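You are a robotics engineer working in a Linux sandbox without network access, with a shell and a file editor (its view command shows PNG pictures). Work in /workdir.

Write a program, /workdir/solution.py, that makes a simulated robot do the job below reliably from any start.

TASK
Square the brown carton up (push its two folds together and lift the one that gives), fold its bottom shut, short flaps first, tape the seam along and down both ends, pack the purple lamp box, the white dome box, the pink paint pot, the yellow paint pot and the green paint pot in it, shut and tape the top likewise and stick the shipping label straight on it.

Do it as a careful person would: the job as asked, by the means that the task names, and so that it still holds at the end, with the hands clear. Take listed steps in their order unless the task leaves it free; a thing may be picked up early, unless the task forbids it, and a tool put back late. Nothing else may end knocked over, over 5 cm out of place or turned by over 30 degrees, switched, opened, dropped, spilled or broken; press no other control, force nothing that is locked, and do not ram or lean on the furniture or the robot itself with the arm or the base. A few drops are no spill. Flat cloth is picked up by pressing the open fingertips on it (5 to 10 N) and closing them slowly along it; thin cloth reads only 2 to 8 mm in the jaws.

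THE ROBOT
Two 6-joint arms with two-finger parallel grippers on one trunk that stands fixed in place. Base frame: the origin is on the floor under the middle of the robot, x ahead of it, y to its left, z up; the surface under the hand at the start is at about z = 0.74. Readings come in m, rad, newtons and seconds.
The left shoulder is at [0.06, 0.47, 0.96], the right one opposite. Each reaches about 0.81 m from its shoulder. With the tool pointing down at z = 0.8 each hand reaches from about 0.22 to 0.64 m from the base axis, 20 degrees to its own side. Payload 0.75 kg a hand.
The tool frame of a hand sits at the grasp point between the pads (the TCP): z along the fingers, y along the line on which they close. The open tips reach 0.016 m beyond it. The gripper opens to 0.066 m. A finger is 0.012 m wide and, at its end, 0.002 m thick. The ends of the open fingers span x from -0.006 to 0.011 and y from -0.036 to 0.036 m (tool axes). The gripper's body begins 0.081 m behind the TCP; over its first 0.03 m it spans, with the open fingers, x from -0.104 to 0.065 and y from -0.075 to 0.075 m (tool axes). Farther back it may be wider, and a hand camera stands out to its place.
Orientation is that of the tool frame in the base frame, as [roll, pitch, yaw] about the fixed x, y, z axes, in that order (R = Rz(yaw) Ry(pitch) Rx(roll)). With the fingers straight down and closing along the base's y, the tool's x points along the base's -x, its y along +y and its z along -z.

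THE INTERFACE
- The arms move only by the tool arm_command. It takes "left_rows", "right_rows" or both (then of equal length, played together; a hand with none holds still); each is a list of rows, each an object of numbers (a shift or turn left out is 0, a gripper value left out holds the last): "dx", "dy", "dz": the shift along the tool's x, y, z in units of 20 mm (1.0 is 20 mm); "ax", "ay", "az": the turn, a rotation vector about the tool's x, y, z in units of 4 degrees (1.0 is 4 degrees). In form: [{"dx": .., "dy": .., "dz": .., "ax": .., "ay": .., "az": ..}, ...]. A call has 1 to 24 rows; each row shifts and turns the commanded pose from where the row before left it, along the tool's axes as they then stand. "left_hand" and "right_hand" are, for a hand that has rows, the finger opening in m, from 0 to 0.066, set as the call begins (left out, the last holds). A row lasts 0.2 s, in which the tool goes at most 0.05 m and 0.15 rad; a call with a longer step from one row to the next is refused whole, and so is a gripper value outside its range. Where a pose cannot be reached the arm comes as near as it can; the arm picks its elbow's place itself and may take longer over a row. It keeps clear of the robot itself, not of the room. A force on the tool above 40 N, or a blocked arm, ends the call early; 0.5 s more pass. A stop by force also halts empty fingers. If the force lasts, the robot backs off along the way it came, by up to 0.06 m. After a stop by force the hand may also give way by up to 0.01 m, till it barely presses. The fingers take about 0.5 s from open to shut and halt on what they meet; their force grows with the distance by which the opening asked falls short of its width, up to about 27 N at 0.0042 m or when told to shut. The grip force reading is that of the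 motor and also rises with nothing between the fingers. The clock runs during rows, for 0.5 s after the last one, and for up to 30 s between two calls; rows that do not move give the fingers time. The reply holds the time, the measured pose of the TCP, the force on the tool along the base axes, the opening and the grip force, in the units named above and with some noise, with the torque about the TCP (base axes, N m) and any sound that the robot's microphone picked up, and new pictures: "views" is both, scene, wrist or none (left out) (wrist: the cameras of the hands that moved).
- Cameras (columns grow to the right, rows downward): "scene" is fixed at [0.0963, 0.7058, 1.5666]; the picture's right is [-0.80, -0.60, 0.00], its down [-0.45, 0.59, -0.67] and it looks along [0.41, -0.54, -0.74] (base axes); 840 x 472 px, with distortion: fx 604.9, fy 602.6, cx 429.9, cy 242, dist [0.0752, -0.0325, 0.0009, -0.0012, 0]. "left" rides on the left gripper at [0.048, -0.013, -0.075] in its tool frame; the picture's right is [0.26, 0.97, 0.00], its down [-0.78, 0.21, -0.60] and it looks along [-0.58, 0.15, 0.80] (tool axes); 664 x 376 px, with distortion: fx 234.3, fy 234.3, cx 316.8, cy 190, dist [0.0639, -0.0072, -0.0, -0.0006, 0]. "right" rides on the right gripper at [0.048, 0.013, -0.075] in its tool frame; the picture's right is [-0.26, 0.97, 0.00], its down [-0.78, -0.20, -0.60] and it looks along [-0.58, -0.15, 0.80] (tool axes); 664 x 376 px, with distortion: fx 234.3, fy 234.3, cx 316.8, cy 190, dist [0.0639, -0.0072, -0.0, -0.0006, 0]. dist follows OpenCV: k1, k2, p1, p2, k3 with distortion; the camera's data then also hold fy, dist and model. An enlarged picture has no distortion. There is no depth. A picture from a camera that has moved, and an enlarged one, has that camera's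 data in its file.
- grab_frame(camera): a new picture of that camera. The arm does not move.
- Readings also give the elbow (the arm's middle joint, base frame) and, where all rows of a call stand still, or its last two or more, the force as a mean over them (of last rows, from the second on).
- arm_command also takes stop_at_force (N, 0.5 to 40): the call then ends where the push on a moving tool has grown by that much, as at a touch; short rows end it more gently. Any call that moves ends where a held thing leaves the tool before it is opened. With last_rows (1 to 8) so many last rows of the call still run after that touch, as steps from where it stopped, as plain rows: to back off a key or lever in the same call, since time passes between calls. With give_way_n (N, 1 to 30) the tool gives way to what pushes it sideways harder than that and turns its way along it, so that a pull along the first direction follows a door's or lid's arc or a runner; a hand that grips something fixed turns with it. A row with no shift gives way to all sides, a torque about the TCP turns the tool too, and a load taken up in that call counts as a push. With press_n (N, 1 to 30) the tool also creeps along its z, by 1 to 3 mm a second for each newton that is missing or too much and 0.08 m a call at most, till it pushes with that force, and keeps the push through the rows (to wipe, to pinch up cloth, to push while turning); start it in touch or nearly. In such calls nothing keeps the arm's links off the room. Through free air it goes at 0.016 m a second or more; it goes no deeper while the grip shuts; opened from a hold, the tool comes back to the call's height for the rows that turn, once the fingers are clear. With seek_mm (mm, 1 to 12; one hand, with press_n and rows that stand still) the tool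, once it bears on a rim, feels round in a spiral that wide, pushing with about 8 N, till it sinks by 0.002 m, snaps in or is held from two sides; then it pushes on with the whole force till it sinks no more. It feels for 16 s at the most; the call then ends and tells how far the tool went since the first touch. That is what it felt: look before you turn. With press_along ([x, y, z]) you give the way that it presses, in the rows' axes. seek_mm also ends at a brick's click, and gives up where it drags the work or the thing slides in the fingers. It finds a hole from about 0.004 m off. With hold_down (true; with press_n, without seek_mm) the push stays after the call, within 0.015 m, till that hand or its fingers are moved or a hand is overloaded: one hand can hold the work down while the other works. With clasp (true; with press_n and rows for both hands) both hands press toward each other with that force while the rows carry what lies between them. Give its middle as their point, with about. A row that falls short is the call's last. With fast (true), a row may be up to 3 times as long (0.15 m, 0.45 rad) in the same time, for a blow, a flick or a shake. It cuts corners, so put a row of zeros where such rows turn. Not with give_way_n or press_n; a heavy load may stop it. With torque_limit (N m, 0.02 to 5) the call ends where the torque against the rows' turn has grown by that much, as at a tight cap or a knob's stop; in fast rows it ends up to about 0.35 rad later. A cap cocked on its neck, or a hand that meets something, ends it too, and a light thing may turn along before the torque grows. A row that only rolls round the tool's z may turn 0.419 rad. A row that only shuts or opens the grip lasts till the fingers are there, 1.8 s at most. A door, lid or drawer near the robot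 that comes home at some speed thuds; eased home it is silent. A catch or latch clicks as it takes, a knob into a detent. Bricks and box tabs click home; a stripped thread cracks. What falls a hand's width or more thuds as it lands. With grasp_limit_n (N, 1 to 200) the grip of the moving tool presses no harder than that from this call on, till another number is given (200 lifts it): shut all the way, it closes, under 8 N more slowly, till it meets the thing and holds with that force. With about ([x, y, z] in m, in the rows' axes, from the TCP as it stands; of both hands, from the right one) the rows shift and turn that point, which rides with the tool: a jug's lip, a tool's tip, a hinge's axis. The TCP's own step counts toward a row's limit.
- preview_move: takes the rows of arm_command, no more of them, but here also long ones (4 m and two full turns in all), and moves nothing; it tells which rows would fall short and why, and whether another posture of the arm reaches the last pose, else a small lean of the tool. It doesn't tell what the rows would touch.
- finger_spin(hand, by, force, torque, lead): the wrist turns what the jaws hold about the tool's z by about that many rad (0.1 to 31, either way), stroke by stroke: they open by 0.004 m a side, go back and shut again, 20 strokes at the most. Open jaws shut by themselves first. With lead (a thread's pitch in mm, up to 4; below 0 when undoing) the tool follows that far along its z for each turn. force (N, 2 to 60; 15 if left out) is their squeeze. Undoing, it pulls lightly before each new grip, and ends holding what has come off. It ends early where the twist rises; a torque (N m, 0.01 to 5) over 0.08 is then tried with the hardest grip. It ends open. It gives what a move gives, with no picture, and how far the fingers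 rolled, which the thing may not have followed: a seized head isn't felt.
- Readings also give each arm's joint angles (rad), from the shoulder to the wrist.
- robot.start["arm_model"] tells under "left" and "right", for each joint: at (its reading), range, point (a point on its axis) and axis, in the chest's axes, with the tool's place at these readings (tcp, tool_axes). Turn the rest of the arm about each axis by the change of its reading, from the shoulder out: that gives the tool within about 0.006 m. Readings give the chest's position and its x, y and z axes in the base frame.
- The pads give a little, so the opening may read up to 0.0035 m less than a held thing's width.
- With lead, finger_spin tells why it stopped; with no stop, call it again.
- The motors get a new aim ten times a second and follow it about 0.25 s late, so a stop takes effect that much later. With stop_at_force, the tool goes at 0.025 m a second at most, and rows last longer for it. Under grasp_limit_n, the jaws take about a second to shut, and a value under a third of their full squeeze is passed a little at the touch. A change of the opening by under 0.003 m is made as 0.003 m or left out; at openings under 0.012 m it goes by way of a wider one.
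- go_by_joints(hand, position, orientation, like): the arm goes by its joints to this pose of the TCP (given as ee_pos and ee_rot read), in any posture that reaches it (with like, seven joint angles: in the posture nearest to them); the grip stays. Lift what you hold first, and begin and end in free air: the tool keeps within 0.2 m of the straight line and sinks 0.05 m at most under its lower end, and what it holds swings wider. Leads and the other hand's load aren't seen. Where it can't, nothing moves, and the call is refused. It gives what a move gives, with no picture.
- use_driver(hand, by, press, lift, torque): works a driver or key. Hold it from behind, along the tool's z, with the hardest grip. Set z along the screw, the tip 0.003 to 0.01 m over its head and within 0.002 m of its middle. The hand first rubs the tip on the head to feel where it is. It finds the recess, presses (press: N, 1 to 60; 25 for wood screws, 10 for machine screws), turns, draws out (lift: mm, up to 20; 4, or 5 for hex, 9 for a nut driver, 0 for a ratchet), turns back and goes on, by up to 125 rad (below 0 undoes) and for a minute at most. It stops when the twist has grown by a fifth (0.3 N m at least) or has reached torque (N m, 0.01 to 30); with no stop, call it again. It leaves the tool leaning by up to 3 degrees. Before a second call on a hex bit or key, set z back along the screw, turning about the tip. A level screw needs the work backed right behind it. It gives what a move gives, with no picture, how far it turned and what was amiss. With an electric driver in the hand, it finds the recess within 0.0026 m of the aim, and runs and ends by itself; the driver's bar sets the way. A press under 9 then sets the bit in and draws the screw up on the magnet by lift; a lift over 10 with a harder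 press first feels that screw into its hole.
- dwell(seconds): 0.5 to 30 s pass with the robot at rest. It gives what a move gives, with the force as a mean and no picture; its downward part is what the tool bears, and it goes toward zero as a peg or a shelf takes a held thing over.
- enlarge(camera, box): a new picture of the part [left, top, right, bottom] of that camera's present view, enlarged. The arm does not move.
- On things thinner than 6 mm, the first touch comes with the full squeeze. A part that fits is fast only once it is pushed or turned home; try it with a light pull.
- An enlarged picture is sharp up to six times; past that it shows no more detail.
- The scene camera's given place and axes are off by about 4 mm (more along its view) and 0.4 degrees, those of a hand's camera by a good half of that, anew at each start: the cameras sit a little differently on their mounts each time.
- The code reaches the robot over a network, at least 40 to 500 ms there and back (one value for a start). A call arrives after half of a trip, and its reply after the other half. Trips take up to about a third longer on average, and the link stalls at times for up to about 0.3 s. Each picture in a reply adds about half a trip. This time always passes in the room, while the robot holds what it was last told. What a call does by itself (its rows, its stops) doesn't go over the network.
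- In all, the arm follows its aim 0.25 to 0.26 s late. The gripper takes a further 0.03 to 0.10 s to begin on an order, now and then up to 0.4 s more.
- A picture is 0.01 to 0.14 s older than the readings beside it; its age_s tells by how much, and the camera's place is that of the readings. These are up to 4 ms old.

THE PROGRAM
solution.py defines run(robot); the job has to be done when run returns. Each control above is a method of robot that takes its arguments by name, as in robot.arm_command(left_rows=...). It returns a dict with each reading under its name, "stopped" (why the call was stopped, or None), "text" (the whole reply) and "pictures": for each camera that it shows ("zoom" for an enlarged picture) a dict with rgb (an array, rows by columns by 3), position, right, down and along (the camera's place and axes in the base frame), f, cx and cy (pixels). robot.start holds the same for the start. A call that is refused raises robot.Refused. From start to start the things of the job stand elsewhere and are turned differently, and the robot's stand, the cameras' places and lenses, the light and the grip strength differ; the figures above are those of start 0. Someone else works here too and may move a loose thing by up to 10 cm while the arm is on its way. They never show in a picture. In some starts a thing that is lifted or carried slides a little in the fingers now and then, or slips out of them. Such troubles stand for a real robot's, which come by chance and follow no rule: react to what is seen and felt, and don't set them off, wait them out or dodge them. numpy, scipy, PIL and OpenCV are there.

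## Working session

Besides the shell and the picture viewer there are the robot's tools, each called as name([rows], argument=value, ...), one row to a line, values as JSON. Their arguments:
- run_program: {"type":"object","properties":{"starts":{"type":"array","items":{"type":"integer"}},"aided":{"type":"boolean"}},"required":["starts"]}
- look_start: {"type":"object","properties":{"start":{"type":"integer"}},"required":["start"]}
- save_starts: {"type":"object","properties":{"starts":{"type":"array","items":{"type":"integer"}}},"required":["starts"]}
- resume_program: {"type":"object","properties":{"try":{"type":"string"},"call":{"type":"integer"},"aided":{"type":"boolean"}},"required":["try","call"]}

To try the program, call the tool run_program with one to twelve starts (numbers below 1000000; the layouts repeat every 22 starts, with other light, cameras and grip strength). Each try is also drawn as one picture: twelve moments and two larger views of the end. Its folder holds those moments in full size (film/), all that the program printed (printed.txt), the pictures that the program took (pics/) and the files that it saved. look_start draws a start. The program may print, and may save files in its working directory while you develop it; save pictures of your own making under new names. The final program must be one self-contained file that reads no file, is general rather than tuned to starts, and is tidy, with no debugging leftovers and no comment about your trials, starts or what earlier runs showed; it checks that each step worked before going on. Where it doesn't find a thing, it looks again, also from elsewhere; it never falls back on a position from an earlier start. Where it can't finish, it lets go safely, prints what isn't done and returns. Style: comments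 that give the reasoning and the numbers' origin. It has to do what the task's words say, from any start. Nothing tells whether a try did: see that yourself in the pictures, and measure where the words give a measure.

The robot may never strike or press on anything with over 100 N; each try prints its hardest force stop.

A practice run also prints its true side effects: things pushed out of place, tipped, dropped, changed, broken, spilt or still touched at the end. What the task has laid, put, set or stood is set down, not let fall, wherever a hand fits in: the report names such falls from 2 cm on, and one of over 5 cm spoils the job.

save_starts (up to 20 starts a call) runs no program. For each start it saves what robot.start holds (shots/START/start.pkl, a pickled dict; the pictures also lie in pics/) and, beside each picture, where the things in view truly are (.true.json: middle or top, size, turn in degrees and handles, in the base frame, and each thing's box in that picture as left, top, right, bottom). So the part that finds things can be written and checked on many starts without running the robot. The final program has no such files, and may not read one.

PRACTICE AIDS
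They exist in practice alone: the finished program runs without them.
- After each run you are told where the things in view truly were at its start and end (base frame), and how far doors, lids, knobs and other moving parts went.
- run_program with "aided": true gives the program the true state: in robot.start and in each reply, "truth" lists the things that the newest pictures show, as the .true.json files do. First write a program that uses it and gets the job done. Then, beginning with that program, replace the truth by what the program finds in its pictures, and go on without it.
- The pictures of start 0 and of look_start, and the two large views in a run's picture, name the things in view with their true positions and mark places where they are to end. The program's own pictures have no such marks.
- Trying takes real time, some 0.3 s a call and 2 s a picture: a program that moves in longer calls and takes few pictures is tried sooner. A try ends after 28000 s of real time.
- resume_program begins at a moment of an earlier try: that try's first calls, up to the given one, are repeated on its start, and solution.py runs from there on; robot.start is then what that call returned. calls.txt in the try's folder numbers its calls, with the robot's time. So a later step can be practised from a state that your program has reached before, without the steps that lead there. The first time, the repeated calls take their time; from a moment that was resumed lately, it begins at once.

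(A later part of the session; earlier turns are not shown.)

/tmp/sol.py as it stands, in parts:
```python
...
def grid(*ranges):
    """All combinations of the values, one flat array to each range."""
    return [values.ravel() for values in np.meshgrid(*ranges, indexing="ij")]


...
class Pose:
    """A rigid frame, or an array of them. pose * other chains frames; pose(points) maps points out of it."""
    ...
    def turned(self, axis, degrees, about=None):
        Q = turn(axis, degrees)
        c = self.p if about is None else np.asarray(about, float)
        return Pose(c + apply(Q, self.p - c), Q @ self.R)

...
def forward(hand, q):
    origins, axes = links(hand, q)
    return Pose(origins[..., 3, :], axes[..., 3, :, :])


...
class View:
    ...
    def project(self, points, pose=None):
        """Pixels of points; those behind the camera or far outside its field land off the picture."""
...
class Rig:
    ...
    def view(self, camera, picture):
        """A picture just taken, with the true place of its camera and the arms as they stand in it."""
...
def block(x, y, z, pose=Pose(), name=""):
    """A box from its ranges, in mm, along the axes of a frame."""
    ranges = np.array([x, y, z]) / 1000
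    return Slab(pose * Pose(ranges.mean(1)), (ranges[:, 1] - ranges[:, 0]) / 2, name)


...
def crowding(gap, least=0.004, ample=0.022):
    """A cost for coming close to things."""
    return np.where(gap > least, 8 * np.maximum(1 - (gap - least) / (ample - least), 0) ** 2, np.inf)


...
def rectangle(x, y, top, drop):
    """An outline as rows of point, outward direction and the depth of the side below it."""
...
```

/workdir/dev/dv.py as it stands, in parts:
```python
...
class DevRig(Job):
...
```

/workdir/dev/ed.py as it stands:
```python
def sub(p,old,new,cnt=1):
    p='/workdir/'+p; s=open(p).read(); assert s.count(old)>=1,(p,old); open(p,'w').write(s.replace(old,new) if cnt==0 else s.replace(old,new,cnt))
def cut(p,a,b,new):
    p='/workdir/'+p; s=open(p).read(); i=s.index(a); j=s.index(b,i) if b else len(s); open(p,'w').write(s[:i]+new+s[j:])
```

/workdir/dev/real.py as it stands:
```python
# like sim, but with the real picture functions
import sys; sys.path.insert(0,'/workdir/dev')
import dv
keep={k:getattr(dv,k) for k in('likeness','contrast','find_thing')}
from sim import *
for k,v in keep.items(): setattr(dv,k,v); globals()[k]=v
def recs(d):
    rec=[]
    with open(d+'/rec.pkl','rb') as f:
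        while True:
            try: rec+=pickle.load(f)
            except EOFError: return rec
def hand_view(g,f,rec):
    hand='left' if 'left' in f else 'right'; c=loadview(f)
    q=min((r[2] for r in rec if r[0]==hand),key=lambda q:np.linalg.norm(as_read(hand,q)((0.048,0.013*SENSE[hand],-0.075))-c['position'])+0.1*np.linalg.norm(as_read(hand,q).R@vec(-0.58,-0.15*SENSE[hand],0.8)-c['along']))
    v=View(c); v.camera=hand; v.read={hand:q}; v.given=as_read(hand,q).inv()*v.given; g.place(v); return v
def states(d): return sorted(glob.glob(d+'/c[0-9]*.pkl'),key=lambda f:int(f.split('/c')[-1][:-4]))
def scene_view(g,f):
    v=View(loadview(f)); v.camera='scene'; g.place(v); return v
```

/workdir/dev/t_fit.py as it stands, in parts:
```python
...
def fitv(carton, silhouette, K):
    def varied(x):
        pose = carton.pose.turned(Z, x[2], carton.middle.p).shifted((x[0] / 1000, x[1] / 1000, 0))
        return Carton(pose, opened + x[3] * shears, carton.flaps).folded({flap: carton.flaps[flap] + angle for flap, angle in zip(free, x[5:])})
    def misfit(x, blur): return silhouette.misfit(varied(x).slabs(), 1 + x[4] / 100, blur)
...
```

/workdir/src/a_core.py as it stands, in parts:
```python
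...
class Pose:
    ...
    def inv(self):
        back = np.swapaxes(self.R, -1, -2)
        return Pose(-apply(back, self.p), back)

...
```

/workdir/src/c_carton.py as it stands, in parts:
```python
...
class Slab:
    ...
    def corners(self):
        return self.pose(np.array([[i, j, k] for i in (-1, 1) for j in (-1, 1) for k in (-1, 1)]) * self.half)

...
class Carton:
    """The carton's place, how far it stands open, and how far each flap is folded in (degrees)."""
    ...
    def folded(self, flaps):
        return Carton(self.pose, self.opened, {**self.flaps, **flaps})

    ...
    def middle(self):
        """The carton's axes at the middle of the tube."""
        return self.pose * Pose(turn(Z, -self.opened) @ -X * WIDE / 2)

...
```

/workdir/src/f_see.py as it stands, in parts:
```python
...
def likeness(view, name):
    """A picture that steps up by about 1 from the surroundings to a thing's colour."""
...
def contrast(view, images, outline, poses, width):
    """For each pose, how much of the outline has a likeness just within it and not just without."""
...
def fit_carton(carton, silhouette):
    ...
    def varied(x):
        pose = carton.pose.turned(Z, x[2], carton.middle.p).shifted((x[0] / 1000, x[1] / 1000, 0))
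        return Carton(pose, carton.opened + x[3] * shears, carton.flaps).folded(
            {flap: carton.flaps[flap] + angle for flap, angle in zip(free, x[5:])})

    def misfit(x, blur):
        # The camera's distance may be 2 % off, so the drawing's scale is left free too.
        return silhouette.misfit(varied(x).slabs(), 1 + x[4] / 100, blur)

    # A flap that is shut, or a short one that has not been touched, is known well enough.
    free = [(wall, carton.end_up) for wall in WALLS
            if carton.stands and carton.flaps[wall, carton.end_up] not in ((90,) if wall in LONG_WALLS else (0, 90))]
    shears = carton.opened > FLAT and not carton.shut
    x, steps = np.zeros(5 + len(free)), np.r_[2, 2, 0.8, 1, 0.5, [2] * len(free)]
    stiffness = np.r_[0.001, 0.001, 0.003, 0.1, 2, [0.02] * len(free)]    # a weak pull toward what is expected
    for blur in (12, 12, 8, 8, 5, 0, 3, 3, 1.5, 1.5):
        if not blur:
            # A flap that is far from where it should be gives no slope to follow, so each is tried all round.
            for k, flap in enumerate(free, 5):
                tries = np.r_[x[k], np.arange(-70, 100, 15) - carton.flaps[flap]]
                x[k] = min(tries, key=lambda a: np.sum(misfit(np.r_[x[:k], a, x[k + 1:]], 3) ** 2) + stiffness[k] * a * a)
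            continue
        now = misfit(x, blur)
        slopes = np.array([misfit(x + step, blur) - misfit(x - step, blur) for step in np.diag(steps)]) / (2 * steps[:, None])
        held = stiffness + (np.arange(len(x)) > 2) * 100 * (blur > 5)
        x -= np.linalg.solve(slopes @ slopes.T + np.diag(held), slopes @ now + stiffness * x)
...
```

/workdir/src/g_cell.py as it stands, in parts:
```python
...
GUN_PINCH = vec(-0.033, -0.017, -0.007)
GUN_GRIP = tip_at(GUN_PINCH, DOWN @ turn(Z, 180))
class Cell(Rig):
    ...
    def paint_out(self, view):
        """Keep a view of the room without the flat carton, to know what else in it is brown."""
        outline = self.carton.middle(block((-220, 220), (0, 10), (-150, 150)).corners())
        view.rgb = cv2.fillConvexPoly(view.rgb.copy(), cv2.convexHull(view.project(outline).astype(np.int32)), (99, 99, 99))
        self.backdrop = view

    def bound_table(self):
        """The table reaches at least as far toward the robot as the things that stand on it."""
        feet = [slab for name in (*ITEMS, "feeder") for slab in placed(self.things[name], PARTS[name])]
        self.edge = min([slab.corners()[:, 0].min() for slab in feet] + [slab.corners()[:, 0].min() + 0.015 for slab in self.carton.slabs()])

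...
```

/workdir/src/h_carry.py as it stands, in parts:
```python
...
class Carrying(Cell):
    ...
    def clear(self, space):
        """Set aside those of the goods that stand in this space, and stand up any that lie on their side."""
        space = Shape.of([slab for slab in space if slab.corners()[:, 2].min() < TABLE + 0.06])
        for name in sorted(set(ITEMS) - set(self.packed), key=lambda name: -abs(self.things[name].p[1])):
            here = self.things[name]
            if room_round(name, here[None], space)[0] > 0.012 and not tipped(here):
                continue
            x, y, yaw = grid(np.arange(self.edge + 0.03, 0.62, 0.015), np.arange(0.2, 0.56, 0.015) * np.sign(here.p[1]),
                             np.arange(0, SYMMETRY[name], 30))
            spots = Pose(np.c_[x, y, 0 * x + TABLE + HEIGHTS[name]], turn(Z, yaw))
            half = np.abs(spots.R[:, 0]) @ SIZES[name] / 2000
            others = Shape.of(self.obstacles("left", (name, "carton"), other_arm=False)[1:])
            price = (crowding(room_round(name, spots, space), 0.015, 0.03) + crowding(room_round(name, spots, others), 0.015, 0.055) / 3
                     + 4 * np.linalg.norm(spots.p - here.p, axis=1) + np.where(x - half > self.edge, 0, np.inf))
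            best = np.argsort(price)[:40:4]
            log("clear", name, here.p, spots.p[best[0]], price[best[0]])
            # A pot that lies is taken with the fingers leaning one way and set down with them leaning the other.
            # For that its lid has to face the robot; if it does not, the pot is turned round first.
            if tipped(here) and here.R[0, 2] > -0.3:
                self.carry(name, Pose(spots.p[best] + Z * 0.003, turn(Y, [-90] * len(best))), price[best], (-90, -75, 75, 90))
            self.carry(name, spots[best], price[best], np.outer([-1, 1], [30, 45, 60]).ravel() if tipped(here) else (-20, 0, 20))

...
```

View /workdir/v/m1.png

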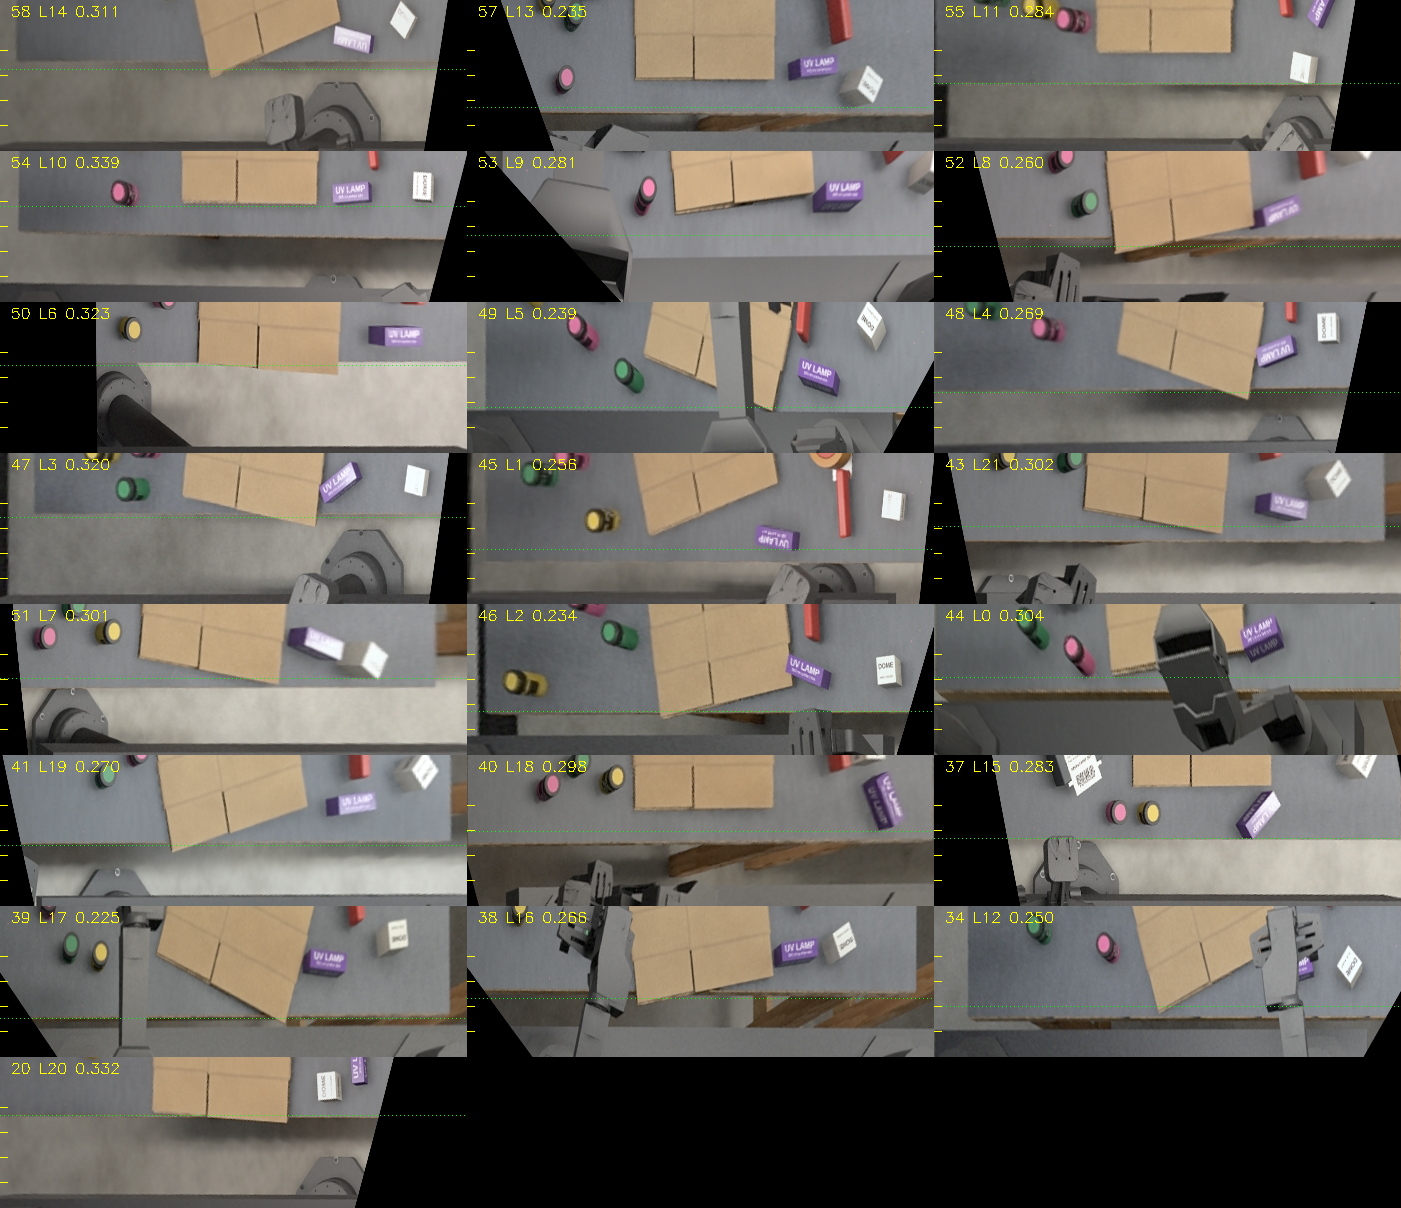

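```bash
cd /workdir && mkdir -p bak/2210 && cp src/* bak/2210/ && cd dev && python - <<'E'
from ed import *
sub('src/f_see.py','''        return Carton(pose, carton.opened + x[3] * shears, carton.flaps).folded(''','''        return Carton(pose, opened + x[3] * shears, carton.flaps).folded(''')
sub('src/f_see.py','''    shears = carton.opened > FLAT and not carton.shut
    x, steps = np.zeros(5 + len(free)), np.r_[2, 2, 0.8, 1, 0.5, [2] * len(free)]
    stiffness = np.r_[0.001, 0.001, 0.003, 0.1, 2, [0.02] * len(free)]    # a weak pull toward what is expected
''','''    shears = carton.opened > FLAT and not carton.shut
    # There is a weak pull toward what is expected; a tube that has been stood up is square within 2 degrees.
    opened, firm = (90, 3) if shears and carton.stands and abs(carton.opened - 90) < 10 else (carton.opened, 0.1)
    x, steps = np.zeros(5 + len(free)), np.r_[2, 2, 0.8, 1, 0.5, [2] * len(free)]
    stiffness = np.r_[0.001, 0.001, 0.003, firm, 2, [0.02] * len(free)]
''')
cut('src/g_cell.py','''        outline = self.carton.middle(block((-220''','''    def bound_table''','''        def area(slab):
            outline = cv2.convexHull(view.project(slab.corners()).astype(np.int32))
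            return cv2.fillConvexPoly(np.zeros(view.rgb.shape[:2], np.uint8), outline, 1)[..., None] > 0
        # The carton may hang over the table's edge, and hide the wood there.
        wood = area(block((150, 1000 * self.edge + 40), (-400, 400), (740, 741)))
        hidden = area(block((-220, 220), (0, 10), (-150, 150), self.carton.middle))
        view.rgb = np.where(hidden, np.where(wood, (170, 130, 85), 99), view.rgb).astype(np.uint8)
        self.backdrop = view

''')
sub('src/g_cell.py','''        """The table reaches at least as far toward the robot as the things that stand on it."""''','''        """The table reaches about as far toward the robot as the things on it; the carton may hang over a little."""''')
sub('src/h_carry.py','''np.where(x - half > self.edge, 0, np.inf))''','''crowding(x - half - self.edge, 0, 0.03) / 6)''')
E
cat > t_gun.py <<'E'
from real import *
class R: start={}
def fit(g,view,slides):
    droop, slide, aside, sense = grid(np.arange(-12, 48), slides, np.arange(-2, 3) * 0.0015, [-1, 1])
    seats = GUN_GRIP.inv() * Pose(np.outer(slide, X)).turned(Y, droop, GUN_PINCH)
    poses = seats * Pose().turned(Z, sense * g.P, GUN_PINCH)
    image, seen = likeness(view, "gun"), forward('right',view.read['right']+g.right.offset) * poses * Pose(np.outer(aside, Y))
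    fits = sum(weight * contrast(view, [image], outline, seen, width) for outline, width, weight in GUN_MARKS)
    b=fits.argmax(); return round(fits[b],2),droop[b],round(slide[b],3),aside[b],round(sense[b]*g.P)
d='/workdir/runs/100_start53'; g=DevRig(R(),d+'/c488.pkl'); rec=recs(d)
for n,P in ((214,0),(250,0),(538,6.6),(551,22.7),(557,5),(590,0),(626,5)):
    v=hand_view(g,f'{d}/pics/{n}_right.png',rec); g.P=P; t=time.time()
    print(n,fit(g,v,np.arange(-7,8)*0.002),fit(g,v,np.arange(8,52)*0.002),time.time()-t)
E
python t_gun.py; grep -h "see gun" ../runs/099_*/log.txt ../runs/100_*/log.txt | awk '{print int($3*5)/5}' | sort -n | uniq -c;  grep "see gun" ../runs/099_*/log.txt ../runs/100_*/log.txt | awk '$3<1.2' | cut -c1-100
```

```text
214 (np.float64(1.99), np.int64(4), np.float64(0.0), np.float64(0.0), 0) (np.float64(1.22), np.int64(9), np.float64(0.018), np.float64(-0.0015), 0) 0.7483091354370117
250 (np.float64(0.73), np.int64(37), np.float64(-0.012), np.float64(-0.003), 0) (np.float64(0.79), np.int64(41), np.float64(0.096), np.float64(0.003), 0) 0.5397937297821045
538 (np.float64(0.18), np.int64(47), np.float64(-0.002), np.float64(-0.003), -7) (np.float64(0.75), np.int64(11), np.float64(0.09), np.float64(0.003), 7) 0.542156457901001
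551 (np.float64(0.29), np.int64(-10), np.float64(-0.006), np.float64(-0.0015), -23) (np.float64(0.23), np.int64(36), np.float64(0.02), np.float64(0.0015), 23) 0.5285189151763916
557 (np.float64(0.15), np.int64(-8), np.float64(0.014), np.float64(0.003), -5) (np.float64(0.59), np.int64(-5), np.float64(0.066), np.float64(-0.003), -5) 0.6743156909942627
590 (np.float64(2.04), np.int64(7), np.float64(0.002), np.float64(0.0), 0) (np.float64(1.22), np.int64(11), np.float64(0.018), np.float64(-0.0015), 0) 0.5401630401611328
626 (np.float64(0.77), np.int64(29), np.float64(-0.006), np.float64(0.0), -5) (np.float64(0.84), np.int64(27), np.float64(0.046), np.float64(0.003), -5) 0.5826959609985352
      2 0
      1 0.2
      8 1
     13 1.2
     12 1.4
     26 1.6
     30 1.8
     13 2
../runs/099_start37/log.txt:see gun 1.01 4 0.0 -0.003 -0.0
../runs/099_start40/log.txt:see gun 1.1 7 0.002 0.0 -0.0
../runs/099_start44/log.txt:see gun 1.18 1 0.002 -0.003 -2.641996372433589
../runs/099_start46/log.txt:see gun 1.06 1 -0.002 0.003 -9.527283381452355
../runs/100_start53/log.txt:see gun 0.18 47 -0.002 -0.003 -6.621008342276062
../runs/100_start53/log.txt:see gun 0.29 -10 -0.006 -0.0015 -22.71640589150843
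../runs/100_start53/log.txt:see gun 0.15 -8 0.014 0.003 -5.084943084981125
../runs/100_start57/log.txt:see gun 1.1 2 0.0 -0.0015 -5.869824503469705
../runs/100_start57/log.txt:see gun 1.18 1 0.0 -0.0015 -6.631119897110356
../runs/100_start58/log.txt:see gun 1.19 2 0.002 -0.003 -5.091167663989812
../runs/100_start58/log.txt:see gun 1.08 0 0.004 0.003 -5.091167663989812
```

```bash
cd /workdir/dev && cat > t_gun.py <<'E'
from real import *
class R: start={}
HANDLE=rectangle((-151, -30), (-28.5, -6), 16, 38)
ends=HANDLE[HANDLE[:,3]<-0.5]; sides=HANDLE[abs(HANDLE[:,4])>0.5][::3]
def fit(g,view):
    droop, slide, pry = grid(np.arange(-12, 48, 4), np.arange(-0.012,0.11,0.004), np.arange(-24,25,3))
    poses = GUN_GRIP.inv() * Pose(np.outer(slide, X)).turned(Y, droop, GUN_PINCH).turned(Z, pry, GUN_PINCH)
    image, seen = likeness(view, "gun"), forward('right',view.read['right']+g.right.offset) * poses
    fits = sum(contrast(view, [image], o, seen, 0.004) for o in (ends,sides))
    b=fits.argmax(); return float(round(fits[b],2)),int(droop[b]),float(round(slide[b],3)),int(pry[b])
d='/workdir/runs/100_start53'; g=DevRig(R(),d+'/c488.pkl'); rec=recs(d)
for n in (214,538,551,557,590):
    v=hand_view(g,f'{d}/pics/{n}_right.png',rec); t=time.time()
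    print(n,fit(g,v),time.time()-t)
E
python t_gun.py; cat ../src/a_core.py | sed -n 1,140p
```

```text
214 (1.77, 4, -0.004, 0) 0.08223557472229004
538 (1.68, -12, 0.08, 6) 0.07895565032958984
551 (1.17, 0, 0.08, 18) 0.07994484901428223
557 (1.19, 16, 0.076, -9) 0.08103561401367188
590 (1.71, 4, -0.012, 0) 0.08030366897583008
from contextlib import suppress

import cv2
import numpy as np
from scipy.ndimage import gaussian_filter, map_coordinates
from scipy.optimize import least_squares
from scipy.spatial.distance import cdist
from scipy.spatial.transform import Rotation

X, Y, Z = np.eye(3)
TABLE = 0.74                      # height of the table top, from the job's description
HANDS = ("left", "right")
OTHER = {"left": "right", "right": "left"}


class Trouble(Exception):
    """A step did not work."""


class NoRoom(Trouble):
    """No way was found that keeps clear of everything."""


class NoWay(Trouble):
    """The robot refused what was planned for it."""


# ---------------------------------------------------------------- geometry

def vec(*v):
    return np.array(v, float)


def unit(v):
    v = np.asarray(v, float)
    return v / np.linalg.norm(v)


def turn(axis, degrees):
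    x, y, z = unit(axis)
    K, a = np.array([[0, -z, y], [z, 0, -x], [-y, x, 0]]), np.radians(degrees)[..., None, None]
    return np.eye(3) + np.sin(a) * K + (1 - np.cos(a)) * K @ K


def apply(R, v):
    return (R @ np.asarray(v, float)[..., None])[..., 0]


def grid(*ranges):
    """All combinations of the values, one flat array to each range."""
    return [values.ravel() for values in np.meshgrid(*ranges, indexing="ij")]


def rotvec(R):
    return Rotation.from_matrix(R).as_rotvec()


def from_rotvec(v):
    return Rotation.from_rotvec(v).as_matrix()


def rot_about(i, j, a):
    """The turn of axis i toward axis j by a (rad), for one angle or an array of them."""
    R = np.zeros(np.shape(a) + (3, 3))
    R[..., 3 - i - j, 3 - i - j] = 1
    R[..., i, i] = R[..., j, j] = np.cos(a)
    R[..., j, i] = np.sin(a)
    R[..., i, j] = -R[..., j, i]
    return R


def rot_z(a):
    return rot_about(0, 1, a)


def rot_y(a):
    return rot_about(2, 0, a)


def axes_zy(z, y):
    """Tool axes with the fingers along z, closing as nearly along y as that allows."""
    z = unit(z)
    y = unit(np.asarray(y, float) - z * np.dot(y, z))
    return np.c_[np.cross(y, z), y, z]


def axes_zx(z, x):
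    z = unit(z)
    x = unit(np.asarray(x, float) - z * np.dot(x, z))
    return np.c_[x, np.cross(z, x), z]


class Pose:
    """A rigid frame, or an array of them. pose * other chains frames; pose(points) maps points out of it."""

    def __init__(self, p=(0, 0, 0), R=None):
        self.p = np.array(p, float)
        self.R = np.eye(3) if R is None else np.array(R, float)
        if self.p.shape != self.R.shape[:-1]:
            shape = np.broadcast_shapes(self.p.shape, self.R.shape[:-1])
            self.p, self.R = np.broadcast_to(self.p, shape), np.broadcast_to(self.R, shape + (3,))

    def __mul__(self, other):
        return Pose(self(other.p), self.R @ other.R)

    def __call__(self, points):
        return apply(self.R, points) + self.p

    def __getitem__(self, index):
        return Pose(self.p[index], self.R[index])

    def inv(self):
        back = np.swapaxes(self.R, -1, -2)
        return Pose(-apply(back, self.p), back)

    def shifted(self, d):
        return Pose(self.p + np.asarray(d, float), self.R)

    def turned(self, axis, degrees, about=None):
        Q = turn(axis, degrees)
        c = self.p if about is None else np.asarray(about, float)
        return Pose(c + apply(Q, self.p - c), Q @ self.R)

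    def toward(self, other, t):
        return Pose(self.p + (other.p - self.p) * t,
                    self.R @ from_rotvec(rotvec(self.R.T @ other.R) * t))

    def gap(self, other):
        """Distance (m) and angle (degrees) to another pose."""
        return (np.linalg.norm(other.p - self.p),
                np.degrees(np.linalg.norm(rotvec(self.R.T @ other.R))))


def stack(poses):
    """Poses, or arrays of them, side by side along a new last index."""
    return Pose(np.stack(np.broadcast_arrays(*[pose.p for pose in poses]), -2),
                np.stack(np.broadcast_arrays(*[pose.R for pose in poses]), -3))


# -------------------------------------------------------------- kinematics
```

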